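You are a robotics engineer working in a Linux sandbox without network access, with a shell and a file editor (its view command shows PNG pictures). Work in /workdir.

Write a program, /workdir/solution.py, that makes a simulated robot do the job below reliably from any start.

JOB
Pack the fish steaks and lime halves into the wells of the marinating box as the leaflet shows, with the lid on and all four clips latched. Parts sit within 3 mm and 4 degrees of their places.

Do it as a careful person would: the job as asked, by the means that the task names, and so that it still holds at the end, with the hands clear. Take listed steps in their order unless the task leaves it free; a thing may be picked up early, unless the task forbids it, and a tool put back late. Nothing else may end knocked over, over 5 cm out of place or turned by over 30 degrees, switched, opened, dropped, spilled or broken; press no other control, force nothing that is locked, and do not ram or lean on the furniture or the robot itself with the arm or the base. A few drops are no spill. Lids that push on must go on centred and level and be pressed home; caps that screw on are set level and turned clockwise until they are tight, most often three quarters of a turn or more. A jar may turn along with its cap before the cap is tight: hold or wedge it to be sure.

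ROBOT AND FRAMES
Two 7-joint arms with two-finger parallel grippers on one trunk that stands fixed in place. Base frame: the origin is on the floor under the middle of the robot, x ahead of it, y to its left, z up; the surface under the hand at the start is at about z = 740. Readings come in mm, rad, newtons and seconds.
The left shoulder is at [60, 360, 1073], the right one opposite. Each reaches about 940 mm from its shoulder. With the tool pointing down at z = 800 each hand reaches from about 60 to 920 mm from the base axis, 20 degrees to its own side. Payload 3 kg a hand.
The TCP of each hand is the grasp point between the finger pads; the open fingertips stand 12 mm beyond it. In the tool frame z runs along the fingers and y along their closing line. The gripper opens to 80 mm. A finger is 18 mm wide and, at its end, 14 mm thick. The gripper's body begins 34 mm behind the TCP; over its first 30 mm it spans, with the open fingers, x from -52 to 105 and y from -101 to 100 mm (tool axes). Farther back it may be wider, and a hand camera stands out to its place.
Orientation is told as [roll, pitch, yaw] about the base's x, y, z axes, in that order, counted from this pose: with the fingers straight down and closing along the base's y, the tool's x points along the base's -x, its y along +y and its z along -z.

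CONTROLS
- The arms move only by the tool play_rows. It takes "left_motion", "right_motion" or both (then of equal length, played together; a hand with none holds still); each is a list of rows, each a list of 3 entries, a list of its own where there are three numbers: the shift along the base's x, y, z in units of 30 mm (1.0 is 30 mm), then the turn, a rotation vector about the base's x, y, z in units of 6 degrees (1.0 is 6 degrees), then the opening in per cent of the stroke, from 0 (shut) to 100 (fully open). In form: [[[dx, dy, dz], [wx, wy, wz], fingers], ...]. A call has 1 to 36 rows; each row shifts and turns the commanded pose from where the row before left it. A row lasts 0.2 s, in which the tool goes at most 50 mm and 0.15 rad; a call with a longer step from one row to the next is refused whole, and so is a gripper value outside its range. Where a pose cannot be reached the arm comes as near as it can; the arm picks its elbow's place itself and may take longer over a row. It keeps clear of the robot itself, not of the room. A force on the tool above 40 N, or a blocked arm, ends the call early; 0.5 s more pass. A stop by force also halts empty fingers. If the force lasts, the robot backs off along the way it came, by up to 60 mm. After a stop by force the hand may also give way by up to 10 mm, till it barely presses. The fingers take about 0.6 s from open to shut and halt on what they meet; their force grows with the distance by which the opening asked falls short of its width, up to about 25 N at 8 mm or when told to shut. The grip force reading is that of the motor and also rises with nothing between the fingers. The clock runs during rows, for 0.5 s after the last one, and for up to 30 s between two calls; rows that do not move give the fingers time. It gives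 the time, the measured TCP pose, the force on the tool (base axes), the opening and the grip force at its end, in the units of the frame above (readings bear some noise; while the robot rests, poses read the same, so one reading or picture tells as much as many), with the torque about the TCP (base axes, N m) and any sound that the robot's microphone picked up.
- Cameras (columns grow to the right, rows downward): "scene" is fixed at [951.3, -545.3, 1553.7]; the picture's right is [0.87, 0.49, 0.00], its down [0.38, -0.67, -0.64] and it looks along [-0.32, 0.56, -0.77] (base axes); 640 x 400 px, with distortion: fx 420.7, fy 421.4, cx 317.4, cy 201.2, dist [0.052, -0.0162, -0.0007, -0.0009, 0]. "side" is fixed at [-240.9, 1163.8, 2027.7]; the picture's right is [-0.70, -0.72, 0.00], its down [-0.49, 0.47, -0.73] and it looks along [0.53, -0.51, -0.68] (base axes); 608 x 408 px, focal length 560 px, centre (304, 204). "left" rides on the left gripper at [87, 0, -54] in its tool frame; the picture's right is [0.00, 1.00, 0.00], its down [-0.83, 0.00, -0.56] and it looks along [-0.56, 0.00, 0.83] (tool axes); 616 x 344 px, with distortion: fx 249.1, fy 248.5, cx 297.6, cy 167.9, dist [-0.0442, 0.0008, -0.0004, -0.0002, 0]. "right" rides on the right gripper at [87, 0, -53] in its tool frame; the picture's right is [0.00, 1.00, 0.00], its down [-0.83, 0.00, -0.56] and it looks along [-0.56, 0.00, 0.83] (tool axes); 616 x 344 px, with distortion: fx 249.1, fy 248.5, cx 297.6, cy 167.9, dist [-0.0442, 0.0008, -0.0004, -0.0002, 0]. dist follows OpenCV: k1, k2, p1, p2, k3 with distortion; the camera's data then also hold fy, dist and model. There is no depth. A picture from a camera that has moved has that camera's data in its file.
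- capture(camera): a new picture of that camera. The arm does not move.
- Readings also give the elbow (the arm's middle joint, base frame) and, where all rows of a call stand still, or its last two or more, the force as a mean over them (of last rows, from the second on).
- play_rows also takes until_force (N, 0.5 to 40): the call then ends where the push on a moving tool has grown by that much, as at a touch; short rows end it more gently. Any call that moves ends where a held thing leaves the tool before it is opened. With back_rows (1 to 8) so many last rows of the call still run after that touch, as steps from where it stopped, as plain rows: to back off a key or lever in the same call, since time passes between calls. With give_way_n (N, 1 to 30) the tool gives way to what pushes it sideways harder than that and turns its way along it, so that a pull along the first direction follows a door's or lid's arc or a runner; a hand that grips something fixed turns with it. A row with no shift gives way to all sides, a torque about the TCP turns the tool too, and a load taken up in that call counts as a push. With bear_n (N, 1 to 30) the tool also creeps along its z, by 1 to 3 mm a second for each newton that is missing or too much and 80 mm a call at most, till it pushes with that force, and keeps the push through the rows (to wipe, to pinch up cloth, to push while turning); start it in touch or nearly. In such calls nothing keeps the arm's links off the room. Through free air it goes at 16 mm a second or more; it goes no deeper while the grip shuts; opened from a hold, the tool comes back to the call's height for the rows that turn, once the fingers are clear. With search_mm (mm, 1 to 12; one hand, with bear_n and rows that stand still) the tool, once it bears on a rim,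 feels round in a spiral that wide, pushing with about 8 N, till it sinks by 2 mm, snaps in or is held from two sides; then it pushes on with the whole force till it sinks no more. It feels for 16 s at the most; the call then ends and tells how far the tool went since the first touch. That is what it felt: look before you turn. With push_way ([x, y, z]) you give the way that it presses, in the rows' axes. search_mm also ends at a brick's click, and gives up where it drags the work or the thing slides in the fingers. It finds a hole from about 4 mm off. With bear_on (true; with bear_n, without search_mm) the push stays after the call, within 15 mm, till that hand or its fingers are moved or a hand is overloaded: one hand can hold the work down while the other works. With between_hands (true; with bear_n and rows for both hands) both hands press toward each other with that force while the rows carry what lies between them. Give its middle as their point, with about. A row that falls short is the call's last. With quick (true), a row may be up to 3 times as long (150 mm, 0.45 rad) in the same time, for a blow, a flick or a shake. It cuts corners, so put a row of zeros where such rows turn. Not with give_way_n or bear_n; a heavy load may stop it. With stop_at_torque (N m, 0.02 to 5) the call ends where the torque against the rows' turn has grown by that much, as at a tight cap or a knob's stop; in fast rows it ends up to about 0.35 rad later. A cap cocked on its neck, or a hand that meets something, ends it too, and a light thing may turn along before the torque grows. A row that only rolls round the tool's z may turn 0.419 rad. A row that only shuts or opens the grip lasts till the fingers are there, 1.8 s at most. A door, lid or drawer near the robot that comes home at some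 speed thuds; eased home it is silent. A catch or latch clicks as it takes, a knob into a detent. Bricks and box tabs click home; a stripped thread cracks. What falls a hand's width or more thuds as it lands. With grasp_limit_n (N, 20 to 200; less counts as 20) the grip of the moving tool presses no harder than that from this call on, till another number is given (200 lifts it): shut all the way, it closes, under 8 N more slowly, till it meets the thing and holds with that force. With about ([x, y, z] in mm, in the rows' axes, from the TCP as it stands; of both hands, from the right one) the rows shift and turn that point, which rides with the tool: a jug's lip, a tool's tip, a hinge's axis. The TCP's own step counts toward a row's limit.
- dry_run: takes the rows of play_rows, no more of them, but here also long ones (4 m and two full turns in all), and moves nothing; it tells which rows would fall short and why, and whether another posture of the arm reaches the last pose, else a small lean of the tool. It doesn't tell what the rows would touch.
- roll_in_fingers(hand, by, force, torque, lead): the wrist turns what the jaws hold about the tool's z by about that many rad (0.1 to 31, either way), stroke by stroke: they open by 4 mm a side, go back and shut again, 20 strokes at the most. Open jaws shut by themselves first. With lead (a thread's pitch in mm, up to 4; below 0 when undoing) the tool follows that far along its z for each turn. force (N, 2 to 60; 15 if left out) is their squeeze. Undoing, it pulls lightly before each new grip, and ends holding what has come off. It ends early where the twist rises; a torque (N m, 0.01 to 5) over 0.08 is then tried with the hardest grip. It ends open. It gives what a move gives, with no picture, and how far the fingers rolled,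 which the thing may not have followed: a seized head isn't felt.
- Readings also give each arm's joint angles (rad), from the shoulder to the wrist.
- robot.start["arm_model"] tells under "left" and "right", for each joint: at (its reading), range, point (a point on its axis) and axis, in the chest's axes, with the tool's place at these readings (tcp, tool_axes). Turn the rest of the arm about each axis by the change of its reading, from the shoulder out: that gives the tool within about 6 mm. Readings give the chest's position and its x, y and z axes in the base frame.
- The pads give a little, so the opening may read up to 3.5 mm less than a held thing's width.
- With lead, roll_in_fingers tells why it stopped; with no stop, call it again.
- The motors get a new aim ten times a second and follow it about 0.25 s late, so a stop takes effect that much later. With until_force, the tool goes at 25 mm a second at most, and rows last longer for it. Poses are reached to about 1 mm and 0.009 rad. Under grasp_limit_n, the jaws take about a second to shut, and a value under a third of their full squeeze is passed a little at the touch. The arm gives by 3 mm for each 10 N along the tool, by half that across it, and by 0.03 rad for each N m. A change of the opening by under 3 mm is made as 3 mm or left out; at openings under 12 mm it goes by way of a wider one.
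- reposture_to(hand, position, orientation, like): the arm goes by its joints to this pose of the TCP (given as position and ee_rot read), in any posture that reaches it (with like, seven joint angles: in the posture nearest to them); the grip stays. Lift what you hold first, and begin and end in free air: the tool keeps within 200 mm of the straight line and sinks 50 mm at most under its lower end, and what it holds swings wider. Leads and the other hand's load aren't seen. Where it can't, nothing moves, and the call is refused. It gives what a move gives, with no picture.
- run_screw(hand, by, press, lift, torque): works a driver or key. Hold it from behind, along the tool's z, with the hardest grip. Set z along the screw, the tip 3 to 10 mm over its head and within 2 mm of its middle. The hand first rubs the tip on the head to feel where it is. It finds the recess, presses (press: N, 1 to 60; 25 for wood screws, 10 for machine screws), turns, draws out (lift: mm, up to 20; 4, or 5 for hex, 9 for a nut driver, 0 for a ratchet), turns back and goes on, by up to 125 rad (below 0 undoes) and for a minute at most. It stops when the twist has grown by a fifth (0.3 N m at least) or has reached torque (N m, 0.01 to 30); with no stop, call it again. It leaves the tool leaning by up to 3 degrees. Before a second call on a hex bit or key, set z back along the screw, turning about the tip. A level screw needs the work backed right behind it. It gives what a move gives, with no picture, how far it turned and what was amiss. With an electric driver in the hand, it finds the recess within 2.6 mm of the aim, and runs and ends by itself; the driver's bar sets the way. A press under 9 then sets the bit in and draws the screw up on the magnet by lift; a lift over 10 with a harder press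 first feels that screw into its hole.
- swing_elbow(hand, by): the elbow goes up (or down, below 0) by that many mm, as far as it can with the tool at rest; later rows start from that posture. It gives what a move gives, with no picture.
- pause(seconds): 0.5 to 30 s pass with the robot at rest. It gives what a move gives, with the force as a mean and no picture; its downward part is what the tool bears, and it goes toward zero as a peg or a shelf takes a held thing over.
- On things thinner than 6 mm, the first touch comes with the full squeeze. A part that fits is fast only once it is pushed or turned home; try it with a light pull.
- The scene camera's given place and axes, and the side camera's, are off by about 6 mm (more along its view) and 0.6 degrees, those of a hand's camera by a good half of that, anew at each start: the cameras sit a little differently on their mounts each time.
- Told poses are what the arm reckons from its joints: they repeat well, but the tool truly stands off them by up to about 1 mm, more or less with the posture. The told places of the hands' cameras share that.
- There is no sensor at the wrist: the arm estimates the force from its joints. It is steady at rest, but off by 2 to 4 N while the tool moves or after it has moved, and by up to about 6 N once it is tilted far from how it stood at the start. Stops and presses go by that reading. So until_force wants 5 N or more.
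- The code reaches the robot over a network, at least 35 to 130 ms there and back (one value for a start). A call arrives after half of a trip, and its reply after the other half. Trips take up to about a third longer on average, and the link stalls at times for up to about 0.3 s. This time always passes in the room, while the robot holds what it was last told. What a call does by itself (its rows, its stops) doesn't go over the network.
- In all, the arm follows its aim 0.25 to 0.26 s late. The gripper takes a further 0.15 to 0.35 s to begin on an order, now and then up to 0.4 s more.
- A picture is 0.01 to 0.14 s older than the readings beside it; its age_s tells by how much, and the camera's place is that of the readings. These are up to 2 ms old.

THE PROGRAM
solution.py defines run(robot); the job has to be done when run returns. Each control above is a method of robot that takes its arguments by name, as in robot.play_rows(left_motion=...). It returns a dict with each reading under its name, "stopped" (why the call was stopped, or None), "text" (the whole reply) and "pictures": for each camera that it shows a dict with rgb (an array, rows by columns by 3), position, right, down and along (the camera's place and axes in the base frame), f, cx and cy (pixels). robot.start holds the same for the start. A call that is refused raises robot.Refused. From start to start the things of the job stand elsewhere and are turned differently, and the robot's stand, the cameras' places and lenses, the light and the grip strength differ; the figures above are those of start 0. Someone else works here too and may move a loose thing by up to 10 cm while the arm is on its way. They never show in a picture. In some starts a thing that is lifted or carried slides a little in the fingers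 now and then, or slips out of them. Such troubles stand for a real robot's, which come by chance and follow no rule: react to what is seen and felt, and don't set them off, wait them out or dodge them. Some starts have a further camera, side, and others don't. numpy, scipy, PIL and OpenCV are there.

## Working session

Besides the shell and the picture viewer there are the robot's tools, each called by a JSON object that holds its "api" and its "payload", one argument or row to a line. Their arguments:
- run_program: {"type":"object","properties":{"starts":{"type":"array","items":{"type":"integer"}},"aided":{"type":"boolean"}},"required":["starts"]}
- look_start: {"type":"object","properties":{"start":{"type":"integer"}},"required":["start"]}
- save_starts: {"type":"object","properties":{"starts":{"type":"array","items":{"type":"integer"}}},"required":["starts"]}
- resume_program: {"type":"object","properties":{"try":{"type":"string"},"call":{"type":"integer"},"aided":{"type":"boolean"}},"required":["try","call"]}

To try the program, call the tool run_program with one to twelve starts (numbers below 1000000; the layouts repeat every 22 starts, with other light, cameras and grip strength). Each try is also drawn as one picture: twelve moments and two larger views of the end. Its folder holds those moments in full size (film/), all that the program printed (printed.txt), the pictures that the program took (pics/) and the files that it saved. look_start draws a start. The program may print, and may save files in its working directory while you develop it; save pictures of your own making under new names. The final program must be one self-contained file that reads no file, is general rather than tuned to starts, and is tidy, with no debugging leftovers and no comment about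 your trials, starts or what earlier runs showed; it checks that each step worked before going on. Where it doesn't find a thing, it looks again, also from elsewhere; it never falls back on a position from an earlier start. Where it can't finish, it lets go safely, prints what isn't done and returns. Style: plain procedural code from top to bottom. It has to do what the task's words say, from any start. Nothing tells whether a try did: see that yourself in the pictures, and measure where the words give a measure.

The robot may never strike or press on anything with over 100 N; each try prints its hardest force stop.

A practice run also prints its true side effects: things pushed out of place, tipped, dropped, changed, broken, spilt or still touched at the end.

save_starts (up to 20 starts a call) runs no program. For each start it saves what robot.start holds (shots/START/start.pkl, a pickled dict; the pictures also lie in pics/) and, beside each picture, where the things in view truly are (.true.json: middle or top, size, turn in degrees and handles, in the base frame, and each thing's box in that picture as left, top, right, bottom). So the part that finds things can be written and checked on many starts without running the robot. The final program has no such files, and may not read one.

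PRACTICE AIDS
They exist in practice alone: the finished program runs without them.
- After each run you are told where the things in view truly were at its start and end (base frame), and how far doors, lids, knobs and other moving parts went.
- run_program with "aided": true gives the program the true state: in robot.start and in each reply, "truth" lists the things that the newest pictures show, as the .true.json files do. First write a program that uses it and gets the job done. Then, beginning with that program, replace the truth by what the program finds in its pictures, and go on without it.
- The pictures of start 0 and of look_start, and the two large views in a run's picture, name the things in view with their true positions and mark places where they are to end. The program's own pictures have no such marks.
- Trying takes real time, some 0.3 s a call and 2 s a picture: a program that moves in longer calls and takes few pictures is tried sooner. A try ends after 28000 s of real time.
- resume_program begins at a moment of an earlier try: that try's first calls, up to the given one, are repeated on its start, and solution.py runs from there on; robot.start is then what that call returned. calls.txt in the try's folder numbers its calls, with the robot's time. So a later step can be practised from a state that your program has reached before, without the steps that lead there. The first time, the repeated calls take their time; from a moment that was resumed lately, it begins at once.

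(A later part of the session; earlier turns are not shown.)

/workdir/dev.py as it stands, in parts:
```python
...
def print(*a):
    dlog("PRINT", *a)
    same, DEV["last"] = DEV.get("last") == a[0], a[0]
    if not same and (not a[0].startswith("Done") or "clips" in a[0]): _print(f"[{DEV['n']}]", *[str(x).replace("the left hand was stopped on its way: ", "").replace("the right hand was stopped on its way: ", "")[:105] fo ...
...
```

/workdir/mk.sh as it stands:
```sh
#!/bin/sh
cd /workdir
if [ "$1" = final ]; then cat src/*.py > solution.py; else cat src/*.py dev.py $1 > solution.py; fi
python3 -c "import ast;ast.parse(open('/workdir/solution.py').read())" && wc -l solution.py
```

{"api": "run_program", "payload": {
  "starts": [80,81,82,83,84,85]
}}

```text
start 80: the program ran to its end; ended at 1164 s after 621 calls; force stops 0; side effects: none; picture: runs/050_start80/film.png
truly, at the start (base frame, mm): steel marinating box middle [639.0, 269.0, 773.0], turned 93.0 degrees; white upper deck middle [551.0, 597.0, 755.0], turned -90.0 degrees; clear box lid middle [850.0, 618.0, 756.0], turned -51.0 degrees; turmeric rubbed fish steak middle [742.0, 56.0, 750.0], turned -158.0 degrees; turmeric rubbed fish steak middle [475.0, -42.0, 751.0], turned 122.0 degrees; turmeric rubbed fish steak middle [563.0, 4.0, 751.0], turned 81.0 degrees; turmeric rubbed fish steak middle [501.0, -267.0, 749.0], turned -179.0 degrees; turmeric rubbed fish steak middle [650.0, -18.0, 751.0], turned -81.0 degrees; turmeric rubbed fish steak middle [627.0, -209.0, 750.0], turned 53.0 degrees; turmeric rubbed fish steak middle [737.0, -146.0, 751.0], turned 10.0 degrees; turmeric rubbed fish steak middle [841.0, -77.0, 749.0], turned -80.0 degrees; lime half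 middle [477.0, 242.0, 754.0], turned -98.0 degrees; lime half middle [468.0, 174.0, 754.0], turned -98.0 degrees; back box clip middle [517.0, 261.0, 781.0], turned to 70.0 degrees (shut 0.0, open 70.0); right box clip middle [629.0, 425.0, 781.0], turned to 70.0 degrees (shut 0.0, open 70.0); front box clip middle [760.0, 276.0, 781.0], turned to 70.0 degrees (shut 0.0, open 70.0)
truly, at the end (base frame, mm): steel marinating box middle [638.0, 269.0, 773.0], turned 93.0 degrees; white upper deck middle [638.0, 270.0, 787.0], turned -87.0 degrees; clear box lid middle [637.0, 270.0, 816.0], turned -87.0 degrees; turmeric rubbed fish steak middle [599.0, 195.0, 785.0], turned -88.0 degrees; turmeric rubbed fish steak middle [591.0, 339.0, 755.0], turned -87.0 degrees; turmeric rubbed fish steak middle [677.0, 344.0, 755.0], turned -87.0 degrees; turmeric rubbed fish steak middle [684.0, 199.0, 755.0], turned 94.0 degrees; turmeric rubbed fish steak middle [599.0, 194.0, 755.0], turned -87.0 degrees; turmeric rubbed fish steak middle [592.0, 339.0, 785.0], turned -86.0 degrees; turmeric rubbed fish steak middle [675.0, 344.0, 785.0], turned -86.0 degrees; turmeric rubbed fish steak middle [684.0, 199.0, 785.0], turned -86.0 degrees; lime half middle [583.0, 267.0, 786.0], turned 85.0 degrees; lime half middle [692.0, 273.0, 786.0], turned 40.0 degrees; right box clip middle [630.0, 403.0, 798.0], turned to 0.0 degrees (shut 0.0, open 70.0)
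truly, parts that move: back box clip turns from 0 (shut) to 70 (open) degrees: 70 at the start, 0 to 70 on the way, 0 at the end; right box clip turns from 0 (shut) to 70 (open) degrees: 70 at the start, 0 to 70 on the way, 0 at the end; front box clip turns from 0 (shut) to 70 (open) degrees: 70 at the start, 0.1 to 70 on the way, 0.1 at the end; left box clip turns from 0 (shut) to 70 (open) degrees: 70 at the start, 0 to 70 on the way, 0 at the end
Done: the lower steaks
Done: the deck
Done: the lime halves
Done: the upper steaks
Done: the lid
Done: the clips
Done: the hands

start 81: the program ran to its end; ended at 992 s after 551 calls; force stops 0; side effects: none; picture: runs/050_start81/film.png
truly, at the start (base frame, mm): steel marinating box middle [619.0, 197.0, 773.0], turned 104.0 degrees; white upper deck middle [498.0, 620.0, 755.0], turned -99.0 degrees; clear box lid middle [768.0, 522.0, 756.0], turned 173.0 degrees; turmeric rubbed fish steak middle [442.0, -63.0, 751.0], turned -89.0 degrees; turmeric rubbed fish steak middle [432.0, -171.0, 751.0], turned -99.0 degrees; turmeric rubbed fish steak middle [551.0, -88.0, 751.0], turned 13.0 degrees; turmeric rubbed fish steak middle [512.0, -178.0, 751.0], turned -103.0 degrees; turmeric rubbed fish steak middle [716.0, -90.0, 751.0], turned -79.0 degrees; turmeric rubbed fish steak middle [725.0, -180.0, 751.0], turned 160.0 degrees; turmeric rubbed fish steak middle [502.0, -260.0, 750.0], turned 178.0 degrees; turmeric rubbed fish steak middle [702.0, -279.0, 750.0], turned 106.0 degrees; lime half middle [417.0, 198.0, 754.0], turned -94.0 degrees; lime half middle [412.0, 130.0, 754.0], turned -94.0 degrees; steel fish board middle [557.0, -127.0, 741.0], turned -95.0 degrees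; back box clip middle [500.0, 168.0, 781.0], turned to 70.0 degrees (shut 0.0, open 70.0); right box clip middle [581.0, 349.0, 781.0], turned to 70.0 degrees (shut 0.0, open 70.0)
truly, at the end (base frame, mm): steel marinating box middle [619.0, 197.0, 773.0], turned 104.0 degrees; white upper deck middle [618.0, 197.0, 787.0], turned -76.0 degrees; clear box lid middle [618.0, 197.0, 816.0], turned 104.0 degrees; turmeric rubbed fish steak middle [559.0, 258.0, 755.0], turned -75.0 degrees; turmeric rubbed fish steak middle [643.0, 278.0, 755.0], turned -75.0 degrees; turmeric rubbed fish steak middle [596.0, 116.0, 755.0], turned 104.0 degrees; turmeric rubbed fish steak middle [679.0, 136.0, 755.0], turned -75.0 degrees; turmeric rubbed fish steak middle [641.0, 278.0, 785.0], turned -75.0 degrees; turmeric rubbed fish steak middle [595.0, 116.0, 785.0], turned 104.0 degrees; turmeric rubbed fish steak middle [558.0, 256.0, 785.0], turned 105.0 degrees; turmeric rubbed fish steak middle [677.0, 137.0, 785.0], turned 104.0 degrees; lime half middle [565.0, 183.0, 786.0], turned 146.0 degrees; lime half middle [671.0, 211.0, 786.0], turned 41.0 degrees; right box clip middle [585.0, 327.0, 798.0], turned to 0.0 degrees (shut 0.0, open 70.0)
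truly, parts that move: back box clip turns from 0 (shut) to 70 (open) degrees: 70 at the start, 0 to 70 on the way, 0 at the end; right box clip turns from 0 (shut) to 70 (open) degrees: 70 at the start, 0 to 70 on the way, 0 at the end; left box clip turns from 0 (shut) to 70 (open) degrees: 70 at the start, 0 to 70 on the way, 0 at the end; front box clip turns from 0 (shut) to 70 (open) degrees: 70 at the start, 0.1 to 70 on the way, 0.1 at the end
Done: the lower steaks
Done: the deck
Done: the lime halves
Done: the upper steaks
Done: the lid
Done: the clips
Done: the hands

start 82: the program ran to its end; ended at 1014 s after 568 calls; force stops 0; side effects: none; picture: runs/050_start82/film.png
truly, at the start (base frame, mm): steel marinating box middle [694.0, 266.0, 773.0], turned 1.0 degrees; white upper deck middle [571.0, 530.0, 755.0], turned -93.0 degrees; clear box lid middle [820.0, 643.0, 756.0], turned -104.0 degrees; turmeric rubbed fish steak middle [572.0, -80.0, 751.0], turned 76.0 degrees; turmeric rubbed fish steak middle [446.0, -127.0, 751.0], turned -118.0 degrees; turmeric rubbed fish steak middle [784.0, -77.0, 751.0], turned -37.0 degrees; turmeric rubbed fish steak middle [626.0, 106.0, 749.0], turned 26.0 degrees; turmeric rubbed fish steak middle [650.0, -18.0, 751.0], turned -81.0 degrees; turmeric rubbed fish steak middle [786.0, 34.0, 750.0], turned -144.0 degrees; turmeric rubbed fish steak middle [679.0, -261.0, 749.0], turned 63.0 degrees; turmeric rubbed fish steak middle [845.0, -197.0, 749.0], turned 45.0 degrees; lime half middle [488.0, 296.0, 754.0], turned -106.0 degrees; lime half middle [469.0, 230.0, 754.0], turned -106.0 degrees; left box clip middle [537.0, 264.0, 781.0], turned to 70.0 degrees (shut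 0.0, open 70.0); small steel dish middle [478.0, 263.0, 744.0], turned -106.0 degrees; steel fish board middle [610.0, -75.0, 741.0], turned -90.0 degrees
truly, at the end (base frame, mm): steel marinating box middle [694.0, 266.0, 773.0], turned 1.0 degrees; white upper deck middle [693.0, 267.0, 787.0], turned 1.0 degrees; clear box lid middle [693.0, 267.0, 816.0], turned -179.0 degrees; turmeric rubbed fish steak middle [768.0, 225.0, 755.0], turned -178.0 degrees; turmeric rubbed fish steak middle [765.0, 311.0, 755.0], turned 1.0 degrees; turmeric rubbed fish steak middle [621.0, 223.0, 755.0], turned -178.0 degrees; turmeric rubbed fish steak middle [766.0, 226.0, 785.0], turned 1.0 degrees; turmeric rubbed fish steak middle [620.0, 308.0, 755.0], turned -178.0 degrees; turmeric rubbed fish steak middle [620.0, 308.0, 785.0], turned -178.0 degrees; turmeric rubbed fish steak middle [764.0, 311.0, 785.0], turned -179.0 degrees; turmeric rubbed fish steak middle [621.0, 223.0, 785.0], turned 1.0 degrees; lime half middle [694.0, 212.0, 786.0], turned 180.0 degrees; lime half middle [692.0, 321.0, 786.0], turned 15.0 degrees; back box clip middle [691.0, 365.0, 798.0], turned to 0.0 degrees (shut 0.0, open 70.0)
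truly, parts that move: left box clip turns from 0 (shut) to 70 (open) degrees: 70 at the start, 0 to 70 on the way, 0 at the end; back box clip turns from 0 (shut) to 70 (open) degrees: 70 at the start, 0 to 70 on the way, 0 at the end; front box clip turns from 0 (shut) to 70 (open) degrees: 70 at the start, 0.1 to 70 on the way, 0.1 at the end; right box clip turns from 0 (shut) to 70 (open) degrees: 70 at the start, 0 to 70 on the way, 0 at the end
Done: the lower steaks
Done: the deck
Done: the lime halves
Done: the upper steaks
Done: the lid
Done: the clips
Done: the hands

start 83: the program ran to its end; ended at 1059 s after 577 calls; force stops 0; side effects: none; picture: runs/050_start83/film.png
truly, at the start (base frame, mm): steel marinating box middle [669.0, 240.0, 773.0], turned 86.0 degrees; white upper deck middle [616.0, 552.0, 755.0], turned -83.0 degrees; clear box lid middle [875.0, 528.0, 756.0], turned 3.0 degrees; turmeric rubbed fish steak middle [435.0, -54.0, 751.0], turned 159.0 degrees; turmeric rubbed fish steak middle [440.0, -177.0, 751.0], turned 90.0 degrees; turmeric rubbed fish steak middle [557.0, -147.0, 751.0], turned -71.0 degrees; turmeric rubbed fish steak middle [491.0, -297.0, 749.0], turned -51.0 degrees; turmeric rubbed fish steak middle [675.0, 9.0, 750.0], turned 13.0 degrees; turmeric rubbed fish steak middle [647.0, -261.0, 750.0], turned 112.0 degrees; turmeric rubbed fish steak middle [832.0, 45.0, 749.0], turned 118.0 degrees; turmeric rubbed fish steak middle [835.0, -121.0, 749.0], turned -170.0 degrees; lime half middle [468.0, 134.0, 754.0], turned -72.0 degrees; lime half middle [489.0, 69.0, 754.0], turned -72.0 degrees; back box clip middle [548.0, 247.0, 781.0], turned to 70.0 degrees (shut 0.0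, open 70.0); right box clip middle [679.0, 396.0, 781.0], turned to 70.0 degrees (shut 0.0, open 70.0); steel fish board middle [608.0, -118.0, 741.0], turned -89.0 degrees
truly, at the end (base frame, mm): steel marinating box middle [667.0, 239.0, 773.0], turned 86.0 degrees; white upper deck middle [668.0, 239.0, 787.0], turned -94.0 degrees; clear box lid middle [667.0, 239.0, 816.0], turned -94.0 degrees; turmeric rubbed fish steak middle [629.0, 315.0, 755.0], turned -94.0 degrees; turmeric rubbed fish steak middle [714.0, 309.0, 755.0], turned -96.0 degrees; turmeric rubbed fish steak middle [620.0, 169.0, 755.0], turned -94.0 degrees; turmeric rubbed fish steak middle [706.0, 163.0, 755.0], turned -93.0 degrees; turmeric rubbed fish steak middle [715.0, 308.0, 785.0], turned -94.0 degrees; turmeric rubbed fish steak middle [630.0, 314.0, 785.0], turned -94.0 degrees; turmeric rubbed fish steak middle [619.0, 170.0, 785.0], turned 86.0 degrees; turmeric rubbed fish steak middle [704.0, 164.0, 785.0], turned -94.0 degrees; lime half middle [612.0, 243.0, 786.0], turned 165.0 degrees; lime half middle [721.0, 236.0, 786.0], turned 29.0 degrees; right box clip middle [676.0, 372.0, 798.0], turned to 0.0 degrees (shut 0.0, open 70.0)
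truly, parts that move: back box clip turns from 0 (shut) to 70 (open) degrees: 70 at the start, 0 to 70 on the way, 0 at the end; right box clip turns from 0 (shut) to 70 (open) degrees: 70 at the start, 0 to 70 on the way, 0 at the end; left box clip turns from 0 (shut) to 70 (open) degrees: 70 at the start, 0 to 70 on the way, 0 at the end; front box clip turns from 0 (shut) to 70 (open) degrees: 70 at the start, 0.1 to 70 on the way, 0.1 at the end
Done: the lower steaks
Done: the deck
Done: the lime halves
Done: the upper steaks
Done: the lid
Done: the clips
Done: the hands

start 84: the program ran to its end; ended at 1281 s after 671 calls; force stops 0; side effects: none; picture: runs/050_start84/film.png
truly, at the start (base frame, mm): steel marinating box middle [652.0, 185.0, 773.0], turned -85.0 degrees; white upper deck middle [557.0, 473.0, 755.0], turned -83.0 degrees; clear box lid middle [833.0, 507.0, 756.0], turned -168.0 degrees; turmeric rubbed fish steak middle [514.0, -213.0, 751.0], turned 76.0 degrees; turmeric rubbed fish steak middle [607.0, -106.0, 751.0], turned -109.0 degrees; turmeric rubbed fish steak middle [832.0, -280.0, 750.0], turned -151.0 degrees; turmeric rubbed fish steak middle [634.0, -338.0, 750.0], turned -87.0 degrees; turmeric rubbed fish steak middle [803.0, -7.0, 749.0], turned 3.0 degrees; turmeric rubbed fish steak middle [821.0, -161.0, 751.0], turned 23.0 degrees; turmeric rubbed fish steak middle [719.0, -111.0, 751.0], turned 122.0 degrees; turmeric rubbed fish steak middle [614.0, -248.0, 751.0], turned 8.0 degrees; lime half middle [470.0, 127.0, 754.0], turned -92.0 degrees; lime half middle [468.0, 59.0, 754.0], turned -92.0 degrees; front box clip middle [531.0, 174.0, 781.0], turned to 70.0 degrees (shut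 0.0, open 70.0); right box clip middle [666.0, 29.0, 781.0], turned to 70.0 degrees (shut 0.0, open 70.0); back box clip middle [774.0, 196.0, 781.0], turned to 70.0 degrees (shut 0.0, open 70.0)
truly, at the end (base frame, mm): steel marinating box middle [652.0, 185.0, 773.0], turned -85.0 degrees; white upper deck middle [652.0, 186.0, 787.0], turned -85.0 degrees; clear box lid middle [651.0, 186.0, 816.0], turned -85.0 degrees; turmeric rubbed fish steak middle [689.0, 262.0, 755.0], turned 94.0 degrees; turmeric rubbed fish steak middle [603.0, 255.0, 755.0], turned -85.0 degrees; turmeric rubbed fish steak middle [616.0, 111.0, 785.0], turned -85.0 degrees; turmeric rubbed fish steak middle [604.0, 254.0, 785.0], turned -86.0 degrees; turmeric rubbed fish steak middle [700.0, 116.0, 785.0], turned -85.0 degrees; turmeric rubbed fish steak middle [688.0, 262.0, 785.0], turned 94.0 degrees; turmeric rubbed fish steak middle [614.0, 109.0, 755.0], turned 94.0 degrees; turmeric rubbed fish steak middle [700.0, 117.0, 755.0], turned 94.0 degrees; lime half middle [597.0, 182.0, 786.0], turned 108.0 degrees; lime half middle [705.0, 190.0, 786.0], turned 32.0 degrees; left box clip middle [641.0, 318.0, 798.0], turned to 0.0 degrees (shut 0.0, open 70.0)
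truly, parts that move: front box clip turns from 0 (shut) to 70 (open) degrees: 70 at the start, 0 to 70 on the way, 0 at the end; right box clip turns from 0 (shut) to 70 (open) degrees: 70 at the start, 0 to 70 on the way, 0 at the end; back box clip turns from 0 (shut) to 70 (open) degrees: 70 at the start, 0.1 to 70 on the way, 0.1 at the end; left box clip turns from 0 (shut) to 70 (open) degrees: 70 at the start, 0 to 70 on the way, 0 at the end
Trouble with the lower steaks: the left hand was stopped on its way: stopped in row 6 (left hand): the held thing left the tool; the commanded pose is now the measured one
Done: the lower steaks
Done: the deck
Done: the lime halves
Done: the upper steaks
Done: the lid
Done: the clips
Done: the hands

start 85: the program ran to its end; ended at 1196 s after 634 calls; force stops 0; side effects: none; picture: runs/050_start85/film.png
truly, at the start (base frame, mm): steel marinating box middle [703.0, 207.0, 773.0], turned -103.0 degrees; white upper deck middle [598.0, 551.0, 755.0], turned -95.0 degrees; clear box lid middle [864.0, 537.0, 756.0], turned -167.0 degrees; turmeric rubbed fish steak middle [518.0, -73.0, 751.0], turned -9.0 degrees; turmeric rubbed fish steak middle [491.0, -289.0, 751.0], turned 56.0 degrees; turmeric rubbed fish steak middle [573.0, -147.0, 751.0], turned -178.0 degrees; turmeric rubbed fish steak middle [657.0, -241.0, 751.0], turned 34.0 degrees; turmeric rubbed fish steak middle [623.0, -36.0, 750.0], turned 122.0 degrees; turmeric rubbed fish steak middle [895.0, -210.0, 749.0], turned 84.0 degrees; turmeric rubbed fish steak middle [813.0, -59.0, 751.0], turned -97.0 degrees; turmeric rubbed fish steak middle [818.0, -273.0, 751.0], turned -100.0 degrees; lime half middle [510.0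, 208.0, 754.0], turned -83.0 degrees; lime half middle [519.0, 140.0, 754.0], turned -83.0 degrees; front box clip middle [584.0, 233.0, 781.0], turned to 70.0 degrees (shut 0.0, open 70.0); small steel dish middle [515.0, 174.0, 744.0], turned -83.0 degrees; steel fish board middle [660.0, -175.0, 741.0], turned -90.0 degrees
truly, at the end (base frame, mm): steel marinating box middle [701.0, 206.0, 773.0], turned -103.0 degrees; white upper deck middle [700.0, 207.0, 787.0], turned -102.0 degrees; clear box lid middle [701.0, 207.0, 816.0], turned 78.0 degrees; turmeric rubbed fish steak middle [674.0, 288.0, 755.0], turned 78.0 degrees; turmeric rubbed fish steak middle [728.0, 127.0, 755.0], turned 78.0 degrees; turmeric rubbed fish steak middle [643.0, 145.0, 755.0], turned -102.0 degrees; turmeric rubbed fish steak middle [673.0, 287.0, 785.0], turned -102.0 degrees; turmeric rubbed fish steak middle [758.0, 270.0, 755.0], turned -101.0 degrees; turmeric rubbed fish steak middle [727.0, 127.0, 785.0], turned 79.0 degrees; turmeric rubbed fish steak middle [643.0, 145.0, 785.0], turned -101.0 degrees; turmeric rubbed fish steak middle [755.0, 270.0, 785.0], turned 78.0 degrees; lime half middle [647.0, 218.0, 786.0], turned 116.0 degrees; lime half middle [752.0, 197.0, 786.0], turned 56.0 degrees; left box clip middle [730.0, 337.0, 798.0], turned to 0.0 degrees (shut 0.0, open 70.0)
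truly, parts that move: front box clip turns from 0 (shut) to 70 (open) degrees: 70 at the start, 0 to 70 on the way, 0 at the end; right box clip turns from 0 (shut) to 70 (open) degrees: 70 at the start, 0 to 70 on the way, 0 at the end; left box clip turns from 0 (shut) to 70 (open) degrees: 70 at the start, 0 to 70 on the way, 0 at the end; back box clip turns from 0 (shut) to 70 (open) degrees: 70 at the start, 0.1 to 70 on the way, 0.1 at the end
Done: the lower steaks
Done: the deck
Done: the lime halves
Trouble with the upper steaks: the left hand was stopped on its way: stopped in row 6 (left hand): the held thing left the tool; the commanded pose is now the measured one
Done: the upper steaks
Done: the lid
Done: the clips
Done: the hands
```

```bash
cd /workdir && cp solution.py solution_v050.py && cp -r src src_bak50 && cat >> ends.txt <<'EOF'
80 638 269 93 | 638 270 -87 | 637 270 -87 | 599 195 785 -88, 591 339 755 -87, 677 344 755 -87, 684 199 755 94, 599 194 755 -87, 592 339 785 -86, 675 344 785 -86, 684 199 785 -86 | 583 267, 692 273
81 619 197 104 | 618 197 -76 | 618 197 104 | 559 258 755 -75, 643 278 755 -75, 596 116 755 104, 679 136 755 -75, 641 278 785 -75, 595 116 785 104, 558 256 785 105, 677 137 785 104 | 565 183, 671 211
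82 694 266 1 | 693 267 1 | 693 267 -179 | 768 225 755 -178, 765 311 755 1, 621 223 755 -178, 766 226 785 1, 620 308 755 -178, 620 308 785 -178, 764 311 785 -179, 621 223 785 1 | 694 212, 692 321
83 667 239 86 | 668 239 -94 | 667 239 -94 | 629 315 755 -94, 714 309 755 -96, 620 169 755 -94, 706 163 755 -93, 715 308 785 -94, 630 314 785 -94, 619 170 785 86, 704 164 785 -94 | 612 243, 721 236
84 652 185 -85 | 652 186 -85 | 651 186 -85 | 689 262 755 94, 603 255 755 -85, 616 111 785 -85, 604 254 785 -86, 700 116 785 -85, 688 262 785 94, 614 109 755 94, 700 117 755 94 | 597 182, 705 190
85 701 206 -103 | 700 207 -102 | 701 207 78 | 674 288 755 78, 728 127 755 78, 643 145 755 -102, 673 287 785 -102, 758 270 755 -101, 727 127 785 79, 643 145 785 -101, 755 270 785 78 | 647 218, 752 197
EOF
python3 ends.py 80 2>/dev/null; python3 lf.py 050
```

```text
80 deck/lid [1.  1.4] steaks [0.7 0.2 1.  0.2 1.2 1.  2.1 1. ] limes [0.9 1.5] | on deck max 2.4 yaw 1.0
81 deck/lid [1. 1.] steaks [0.8 0.2 1.1 0.8 2.1 0.2 2.2 1.4] limes [0.9 1.5] | on deck max 1.6 yaw 1.0
82 deck/lid [1.4 1.4] steaks [0.8 1.4 1.5 0.4 2.4 0.4 2.4 1.5] limes [1.4 1. ] | on deck max 1.3 yaw 1.0
83 deck/lid [1. 0.] steaks [0.3 1.  1.  1.2 0.8 1.1 0.8 1.1] limes [0.2 1.2] | on deck max 2.0 yaw 2.0
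84 deck/lid [1.  1.4] steaks [0.7 1.  1.6 1.5 1.2 2.5 0.7 1.2] limes [1.8 1.8] | on deck max 2.0 yaw 1.0
85 deck/lid [1.4 1. ] steaks [1.9 2.4 0.6 2.9 2.5 1.9 0.6 5. ] limes [0.6 4.3] | on deck max 2.3 yaw 2.0
low outward [ 0.01 -0.05] sd [0.84 0.91]
up outward [-0.57 -0.61] sd [0.9  1.38]
lime outward [-0.35 -0.64] sd [1.13 1.07]
common shift (world xy, turn): low, up, lime, deck
[[-0.25 -0.    0.06 -0.5   0.25  0.14 -0.5   1.    0.15  0.    1.  ]
 [ 0.25 -0.    0.17 -1.25 -0.25  0.57 -1.    0.    0.79 -1.    0.  ]
 [-0.5   0.75  0.07 -1.25  1.    0.14 -1.    0.5   0.05 -1.    1.  ]
 [ 0.25 -0.    0.49  0.    0.   -0.28 -0.5   0.5   0.32  1.    0.  ]
 [-0.5   0.75 -0.51  0.    0.75 -0.33 -1.    1.   -0.75  0.    1.  ]
 [-0.25  1.5   0.97 -1.5   1.25  1.38 -1.5   1.5   1.64 -1.    1.  ]]
[-0.17  0.5   0.21 -0.75  0.5   0.27 -0.92  0.75  0.37 -0.33  0.67] [0.31 0.56 0.45 0.61 0.54 0.58 0.34 0.48 0.73 0.75 0.47]
050_start80 frame 11 located 141 matched 288 of 310 shift px [0.  0.1]
050_start81 frame 11 located 131 matched 71 of 259 shift px [ 0.  19.6]
050_start82 frame 11 located 118 matched 63 of 319 shift px [0. 0.]
050_start83 frame 11 located 69 matched 107 of 172 shift px [0. 0.]
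050_start84 frame 11 located 110 matched 207 of 333 shift px [0.  0.1]
050_start85 frame 11 located 125 matched 250 of 357 shift px [0.  0.1]
```

View /workdir/runs/050_start85/film.png

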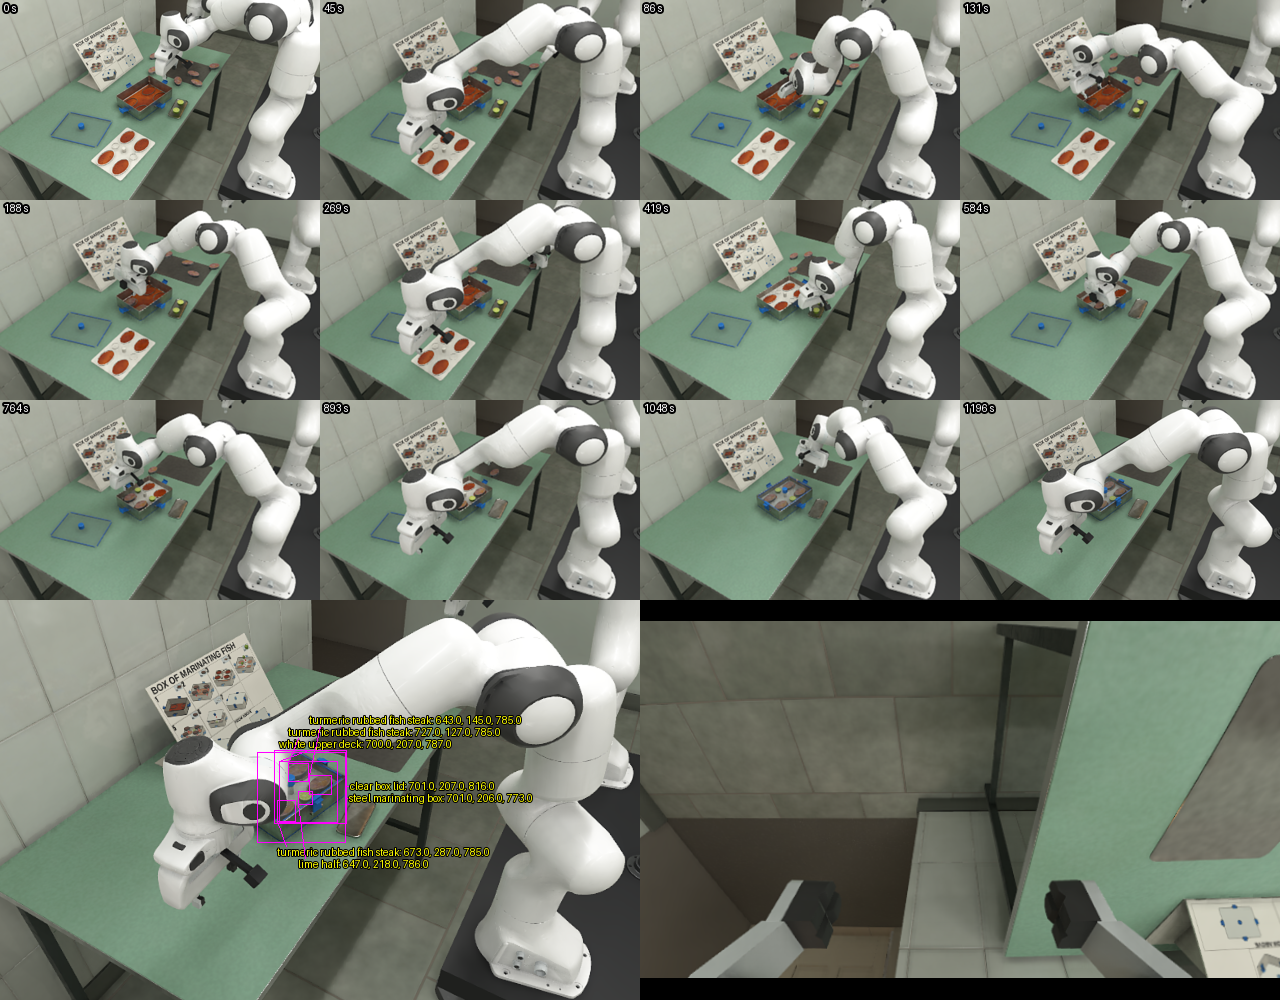

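```bash
cd /workdir && python3 - <<'EOF'
from PIL import Image
import glob
fs=sorted(glob.glob('runs/050_start81/film/*'))
print(fs[0],fs[-1],len(fs))
ims=[Image.open(fs[i]).convert('RGB') for i in (0,11)]
w,h=ims[0].size
o=Image.new('RGB',(2*w,h)); [o.paste(im,(i*w,0)) for i,im in enumerate(ims)]
o.thumbnail((1100,600)); o.save('t.png')
EOF
cat acc.py; cat acc2.py | head -60; grep -h RESULT runs/047_start75/log.txt | cut -c1-140 | head -30
```

```text
runs/050_start81/film/00_0s.png runs/050_start81/film/11_992s.png 12
import re,glob,sys,numpy as np
np.set_printoptions(precision=2,suppress=True,linewidth=170)
G={}; first={}
for d in sorted(glob.glob('runs/*')):
    if int(d[5:8])<int(sys.argv[1]): continue
    try: T=open(d+'/log.txt').read()
    except: continue
    last={}
    for m in re.finditer(r'RESULT (\w+)\((\S+)\) est \[(.*?)\] true \[(.*?)\] (\S+) tilt \S+ True',T):
        k=(m[1],)+tuple(map(int,m[2].split(','))); e=np.array(m[3].split(),float); t=np.array(m[4].split(),float)
        if m[1]=='lime': e[:2]=-e[1],e[0]
        if k not in last: first.setdefault(k,[]).append([*e[:2],e[3]])
        last[k]=[*e[:2],e[3],*t[:2],float(m[5])]
    for k,v in last.items():
        if np.hypot(*v[:2])<4: G.setdefault(k,[]).append(v)
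for k,v in sorted(G.items(),key=lambda kv:(kv[0][0],kv[0][3])):
    v=np.array(v); d=v[:,3:]-v[:,:3]; r=np.hypot(v[:,3],v[:,4])
    print(k,len(v),'first est',np.median(first[k],0)[:2],'true-est',d.mean(0)[:2],'sd',d.std(0)[:3 if k[0]!='lime' else 2],'true sd',v[:,3:5].std(0),'top',np.sort(r)[-3:])
import re,glob,sys,pickle,numpy as np
np.set_printoptions(precision=2,suppress=True,linewidth=170)
def R(a): a=np.radians(a); return np.array([[np.cos(a),-np.sin(a)],[np.sin(a),np.cos(a)]])
arr=lambda s:np.array(s.replace(',',' ').split(),float)
rows=[]
for d in sorted(glob.glob('runs/*')):
    if int(d[5:8])<int(sys.argv[1]) or int(d[5:8]) in (43,44): continue
    try: L=open(d+'/log.txt').read().split('\n')
    except: continue
    last={}; holder=None
    for l in L:
        if m:=re.match(r'\[\d+\]    \w+ \w+ l \d+ \[(.*?)\] \[(.*?)\]',l): hp=arr(m[1]); hy=arr(m[2])[2]
        if m:=re.match(r'\[\d+\] fit check_box (\w+) \[(.*?)\] \S+ \S+ ERR \[(.*?)\] (\S+)',l): holder=(arr(m[2]),arr(m[3]),float(m[4]))
        if m:=re.match(r'\[\d+\] (fit|marks) inspect .* ERR \[(.*?)\]',l): pe=arr(m[2])
        if (m:=re.match(r'\[\d+\] RESULT (\w+)\((\S+)\) est \[(.*?)\] true \[(.*?)\] (\S+) tilt \S+ True',l)) and holder:
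            k=(m[1],)+tuple(map(int,m[2].split(','))); e=arr(m[3]); t=arr(m[4])
            if m[1]=='lime': e[:2]=-e[1],e[0]
            last.setdefault(k,[]).append(dict(run=d[5:],k=k,e=e[:2],t=t[:2],yaw=holder[0][3],he=holder[1],hyaw=holder[2],pe=pe,hy=hy))
    for k,v in last.items():
        if np.hypot(*v[-1]['e'])<3 and np.hypot(*v[-1]['t'])<5: rows.append(dict(v[-1],first=v[0]['e'],n=len(v),all=v))
pickle.dump(rows,open('acc2.pkl','wb'))
for name,f in (('low',lambda k:k[3]==6),('deck',lambda k:k[0]=='deck'),('lime',lambda k:k[0]=='lime'),('up',lambda k:k[0]=='steak' and k[3]==36)):
    S=[r for r in rows if f(r['k'])]
    print(name,len(S))
    for nm,g in (('part err world',lambda r:r['pe'][:2]),('holder err world',lambda r:np.r_[r['he'][:2],r['hyaw']]),('diff world',lambda r:(r['pe']-r['he'])[:2]),('diff hand',lambda r:(r['pe']-r['he'])[:2]@R(r['hy'])),('est',lambda r:r['e']),('true',lambda r:r['t']),('true-est',lambda r:r['t']-r['e'])):
        v=np.array([g(r) for r in S]); print('  ',nm,v.mean(0),v.std(0))
[66] RESULT steak(73,43,6) est [0.1 0.3 0.  0.1 0.  0. ] true [0.3 1.3 0. ] -1.0 tilt 0.0 True
[89] RESULT steak(73,-43,6) est [ 0.7 -0.6  0.   0.5  0.   0. ] true [1.  0.3 0. ] 0.0 tilt 0.0 True
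[133] RESULT steak(-73,43,6) est [-1.2  0.4  0.  -0.1  0.   0. ] true [-2.  -0.3  0. ] -1.0 tilt 0.0 True
[140] RESULT steak(-73,43,6) est [-1.3  0.4  0.   0.3  0.   0. ] true [-1.  -0.5  0. ] 0.0 tilt 0.0 True
[185] RESULT steak(-73,-43,6) est [0.3 0.7 0.  0.2 0.  0. ] true [0.2 0.5 0. ] -1.0 tilt 0.0 True
[187] RESULT steak(73,43,6) est [-0.   0.3  0.   0.2  0.   0. ] true [0.3 1.3 0. ] -1.0 tilt 0.0 True
[189] RESULT steak(73,-43,6) est [ 0.9 -0.6  0.   0.4  0.   0. ] true [1.  0.4 0. ] 0.0 tilt 0.0 True
[191] RESULT steak(-73,43,6) est [-1.1  0.4  0.   0.1  0.   0. ] true [-1.  -0.4  0. ] 0.0 tilt 0.0 True
[193] RESULT steak(-73,-43,6) est [-0.1  0.7  0.   0.2  0.   0. ] true [0.2 0.5 0. ] -1.0 tilt 0.0 True
[219] RESULT deck(0,0,32) est [-1.3 -0.7  0.   0.1 -0.   0.1] true [-2.   0.4  0. ] 0.0 tilt 0.0 True
[226] RESULT deck(0,0,32) est [-1.3 -0.6 -0.   0.1  0.   0. ] true [-2.   0.4  0. ] 0.0 tilt 0.0 True
[233] RESULT deck(0,0,32) est [ 0.6 -0.7 -0.1  0.1 -0.1  0. ] true [0. 0. 0.] 0.0 tilt 0.0 True
[235] RESULT deck(0,0,32) est [ 0.6 -0.7 -0.   0.1 -0.   0. ] true [0. 0. 0.] 0.0 tilt 0.0 True
[261] RESULT lime(0,55,36) est [-0.1 -0.1  0.  78.5  0.   0. ] true [-0.1  0.1  0. ] -70.0 tilt 0.0 True
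[285] RESULT lime(0,-55,36) est [-0.4  0.5 -0.  78.5  0.   0. ] true [ 0.1 -0.1  0. ] 64.0 tilt 0.0 True
[287] RESULT lime(0,55,36) est [-0.1 -0.2 -0.  78.5  0.   0. ] true [-0.1  0.1  0. ] -70.0 tilt 0.0 True
[289] RESULT lime(0,-55,36) est [-0.4  0.5  0.  78.5  0.   0. ] true [ 0.1 -0.1  0. ] 64.0 tilt 0.0 True
[336] RESULT steak(73,43,36) est [-0.3 -0.8  0.   0.2  0.   0. ] true [0.  0.4 0. ] 0.0 tilt 0.0 True
[376] RESULT steak(73,-43,36) est [-0.3  1.1  0.   0.   0.   0. ] true [0.2 1.6 0. ] 0.0 tilt 0.0 True
[384] RESULT steak(73,-43,36) est [0.3 1.5 0.  0.  0.  0. ] true [0.2 1.6 0. ] 0.0 tilt 0.0 True
[391] RESULT steak(73,-43,36) est [-0.9  0.4  0.  -0.3  0.   0. ] true [-1.   0.8  0. ] 0.0 tilt 0.0 True
[427] RESULT steak(-73,43,36) est [-1.  -0.6  0.   0.2  0.   0. ] true [-1.2 -1.5  0. ] -1.0 tilt 0.0 True
[434] RESULT steak(-73,43,36) est [-0.6 -0.1  0.   0.3  0.   0. ] true [-0.1 -0.7  0. ] 0.0 tilt 0.0 True
[478] RESULT steak(-73,-43,36) est [-0.6  1.3  0.  -0.7  0.   0. ] true [-0.8  0.8  0. ] -2.0 tilt 0.0 True
[486] RESULT steak(-73,-43,36) est [-0.3  0.4  0.  -0.2  0.   0. ] true [0.2 0.6 0. ] -2.0 tilt 0.0 True
[488] RESULT steak(73,43,36) est [-0.2 -0.8  0.   0.3  0.   0. ] true [0.  0.4 0. ] 0.0 tilt 0.0 True
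[490] RESULT steak(73,-43,36) est [-0.8  0.4  0.  -0.2  0.   0. ] true [-0.9  0.8  0. ] 0.0 tilt 0.0 True
[492] RESULT steak(-73,43,36) est [-0.6 -0.1  0.   0.5  0.   0. ] true [-0.1 -0.7  0. ] 0.0 tilt 0.0 True
[494] RESULT steak(-73,-43,36) est [-0.2  0.4  0.  -0.2  0.   0. ] true [0.1 0.6 0. ] -2.0 tilt 0.0 True
[523] RESULT lid(0,0,60) est [ 0.4  0.7  1.4 -0.  -0.2  0.2] true [0.2 1.  0. ] 0.0 tilt 0.0 True
```

View /workdir/t.png

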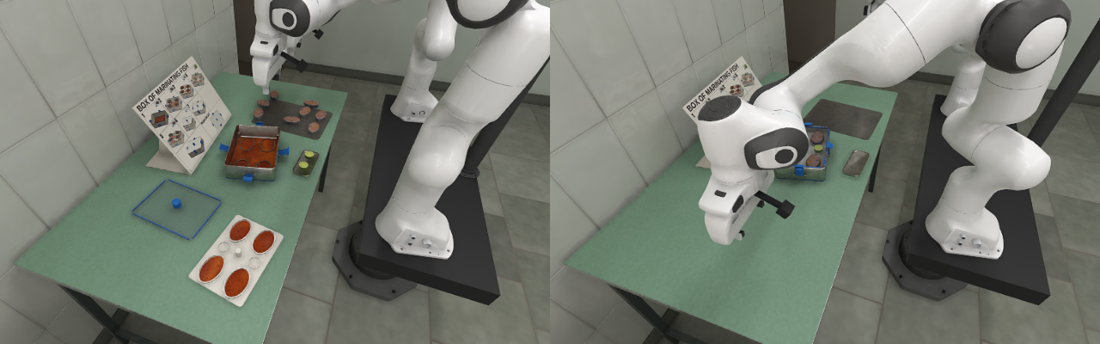

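```bash
cd /workdir && sed -n 90,140p dev.py; cat acc3.py; python3 acc2.py 47; ls runs/047_start75; ls runs | sed 's/_start/:/' | tr '\n' ' ' | tail -c 900
```

```text
    dlog("marks", sys._getframe(1).f_code.co_name, ok, (thing["pose"] - before)[:4], err(thing))
    return ok
_run = run
def run(robot):
    t0 = time.process_time()
    try:
        _run(Spy(robot))
    except Exception:
        dlog("PRINT", traceback.format_exc()[-900:]); _print(traceback.format_exc()[-600:])
    finally:
        dlog("cpu", time.process_time() - t0)
        open("log.txt", "w").write("\n".join(DEV["lines"]) + "\n")
        pickle.dump(dict(q=DEV.get("q"), log=LOG, state={k: v for k, v in STATE.items() if k not in ("robot", "reply")}), open("log.pkl", "wb"))
import glob,sys,pickle,numpy as np
np.set_printoptions(precision=1,suppress=True,linewidth=200)
A=[]
for d in sorted(glob.glob('runs/*')):
    if int(d[5:8])<int(sys.argv[1]) or int(d[5:8]) in (43,44): continue
    try: L=pickle.load(open(d+'/log.pkl','rb'))['log']
    except: continue
    seq=[]
    for e in L:
        T=e['truth']; g=lambda s:[np.array(t['centre'],float) for t in T if s in t['name'] and 'centre' in t]
        b=g('marinating box'); 
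        if not b: continue
        b=b[0]; st=[s for s in g('steak') if np.hypot(*(s-b)[:2])<95]; dk=g('deck'); lm=g('lime half')
        if len(st)!=8 or not dk or len(lm)!=2 or sum(t['packed'] for t in e['things'])<11: continue
        st=np.array(st)
        seq.append((e['view']['n'],e['stack'],np.r_[b[:2],(st[st[:,2]<770].mean(0)-b)[:2],(st[st[:,2]>770].mean(0)-b)[:2],(np.mean(lm,0)-b)[:2],(dk[0]-b)[:2]],sum(t['packed'] for t in e['things'])))
    if len(seq)<8: continue
    a=[s for s in seq if s[3]==11 and 'inspect' in s[1]]
    if not a: continue
    a=a[-2] if len(a)>1 else a[-1]
    print(d[5:],a[2][2:],'change',seq[-1][2]-a[2]); A.append(np.r_[a[2][2:],(seq[-1][2]-a[2])[2:]])
np.set_printoptions(precision=2); print(np.mean(A,0)); print(np.std(A,0))
low 39
   part err world [0.08 0.19] [0.56 0.52]
   holder err world [0.06 0.37 0.04] [0.46 0.51 0.34]
   diff world [ 0.01 -0.18] [0.53 0.55]
   diff hand [ 0.14 -0.03] [0.5  0.59]
   est [ 0.04 -0.03] [0.61 0.53]
   true [0.19 0.14] [0.71 0.61]
   true-est [0.14 0.17] [0.48 0.6 ]
deck 7
   part err world [-0.14 -0.01] [0.36 0.52]
   holder err world [-0.1   0.44  0.01] [0.54 0.67 0.38]
   diff world [-0.04 -0.46] [0.51 0.52]
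   diff hand [ 0.3  -0.22] [0.45 0.63]
   est [ 0.19 -0.27] [0.55 0.65]
   true [ 0.56 -0.21] [0.79 0.68]
   true-est [0.37 0.06] [0.59 0.47]
lime 8
   part err world [-0.06  0.03] [0.29 0.24]
   holder err world [-0.14 -0.21 -0.14] [0.29 0.31 0.27]
   diff world [0.07 0.24] [0.53 0.32]
   diff hand [-0.06  0.31] [0.23 0.55]
   est [-0.1   0.15] [0.41 0.52]
   true [-0.1   0.26] [1.01 0.69]
   true-est [-0.    0.11] [0.79 0.28]
up 24
   part err world [0.02 0.01] [0.48 0.49]
   holder err world [-0.26  0.05 -0.2 ] [0.42 0.52 0.27]
   diff world [ 0.28 -0.03] [0.74 0.51]
   diff hand [0.   0.21] [0.52 0.76]
   est [-0.18  0.04] [0.48 0.62]
   true [0.12 0.13] [0.9  0.65]
   true-est [0.3 0.1] [0.72 0.68]
calls.txt
film
film.png
log.pkl
log.txt
pics
printed.txt
solution.py
2 013:2 014:3 014:4 014:5 014:6 015:6 016:12 016:21 016:3 016:4 016:6 016:7 017:3 018:6 019:22 019:30 019:31 019:32 019:33 019:35 020:22 020:30 020:31 020:32 021:23 021:24 021:36 021:37 021:38 021:39 022:38 023:38 024:38 024:39 024:40 024:41 024:42 024:43 025:25 025:26 025:27 025:28 025:29 025:34 025:38 025:43 026:28 027:33 027:35 027:44 027:45 028:24 028:33 028:35 028:37 028:42 029:22 029:23 029:24 029:30 030:23 031:23 032:23 033:23 034:24 034:30 034:31 035:31 035:32 035:35 036:26 036:31 036:34 036:36 037:33 037:37 037:44 038:46 038:47 038:48 038:49 039:46 040:46 041:46 041:47 041:49 041:50 042:51 042:60 042:61 042:62 042:63 042:65 043:52 043:55 043:59 044:53 044:54 044:57 044:58 045:66 045:67 045:68 045:69 045:70 045:71 046:72 046:73 046:74 046:75 046:76 046:77 047:66 047:75 047:78 047:79 048:53 048:54 048:57 048:58 049:53 049:54 049:55 049:58 050:80 050:81 050:82 050:83 050:84 050:85 
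```

```bash
cd /workdir && python3 acc3.py 36 2>&1 | tail -22; ./mk.sh
```

```text
036_start26 [ 0.  -0.5 -0.2  0.  -0.5  1.   0.   1. ] change [-1.   0.   0.2 -0.2  0.   0.   0.   0.   0.   0. ]
036_start31 [ 0.   0.5 -0.5  0.5 -0.5  0.5 -1.   0. ] change [-38.   -3.    0.5  -0.2   0.8  -0.5   0.5   0.    1.    0. ]
036_start34 [ 0.2  0.  -0.2  1.2  0.   1.   1.   1. ] change [-1.   0.   0.2  0.5  0.8  0.5  0.5  0.5  0.   0. ]
036_start36 [ 0.2 -0.2 -0.8  0.2 -1.   0.5 -1.   1. ] change [-1.  -1.   0.8  0.5  0.5  0.5  0.   0.5  1.   0. ]
037_start44 [  3.5  -3.    0.2   0.2 -14.   -7.    1.    0. ] change [-1.  -1.   0.2  0.  -0.2  0.5  1.5  0.5  0.   0. ]
041_start46 [ 0.   0.  -1.   0.2 -1.   0.  -1.   0. ] change [-1.   1.   0.5  0.5  0.5  0.8  0.5  0.5  0.   0. ]
041_start47 [ 0.8 -0.2 -0.2 -1.2 -0.5  0.   1.  -1. ] change [-1.   0.  -0.5 -0.2 -0.2 -0.2  0.   0.  -1.   0. ]
041_start49 [0.5 0.5 1.  1.  1.  1.  1.  2. ] change [ 0.   0.   0.  -0.2 -0.8 -0.5 -0.5 -1.  -1.  -1. ]
041_start50 [-0.2 -0.5  0.2 -0.2  0.5 -0.5  0.   0. ] change [ 0.   0.  -0.2  0.  -0.8  0.5 -0.5  0.5  0.   1. ]
042_start51 [ 0.5  0.2 -0.2  0.5 -0.5  0.5  0.   0. ] change [-1.   0.   0.2  0.   0.2  0.2  0.5  0.   0.   0. ]
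042_start60 [-0.8  0.  -0.5  1.   0.   1.5  0.   1. ] change [-1.   1.   0.5 -0.8  0.5 -0.5  0.5 -1.   0.   0. ]
042_start61 [ 0.2 -0.5 -0.5 -0.2  0.   0.5  0.   0. ] change [-1.  -1.   0.   0.5  0.2  0.5  0.   0.   0.   1. ]
042_start62 [ 0.8 -0.5  0.5  0.5  0.   0.5  0.   0. ] change [ 0.   0.  -0.8  0.2 -1.   0.2 -0.5  0.5 -1.   1. ]
042_start63 [ 0.   0.5 -0.8  1.  -0.5  0.5  0.   1. ] change [-1.   1.  -0.2 -0.2 -1.  -1.  -1.5 -0.5 -1.  -1. ]
042_start65 [ 0.5  0.5  0.2 -0.5 -0.5 -1.   0.  -1. ] change [ 0.   0.  -0.2 -0.8 -0.5 -0.2 -0.5  0.  -1.   0. ]
047_start66 [0.2 0.5 0.  0.2 0.5 1.  1.  1. ] change [-1.   0.  -1.5  0.  -1.8 -0.5 -1.5 -0.5 -2.   0. ]
047_start75 [ 0.   0.2 -0.2  0.2  0.   0.   0.   0. ] change [-36.   -7.    0.8   0.2   0.5  -0.5   0.5  -0.5   1.    0. ]
047_start78 [ 0.2 -0.5 -0.8 -1.2 -1.  -1.5 -1.  -1. ] change [ 1.  -1.  -0.5 -0.2 -1.  -0.2 -0.5  0.   0.  -1. ]
047_start79 [-0.5  0.5  0.2  0.2  0.   0.   1.   1. ] change [ 0.  -1.  -0.2  0.  -0.5  1.   0.   1.  -1.   0. ]
[ 0.33 -0.13 -0.18  0.2  -0.95 -0.08  0.11  0.32 -0.01 -0.03 -0.2   0.03 -0.05  0.03 -0.26  0.  ]
[0.84 0.78 0.49 0.67 3.12 1.78 0.72 0.8  0.55 0.37 0.7  0.53 0.71 0.52 0.78 0.56]
1656 solution.py
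```

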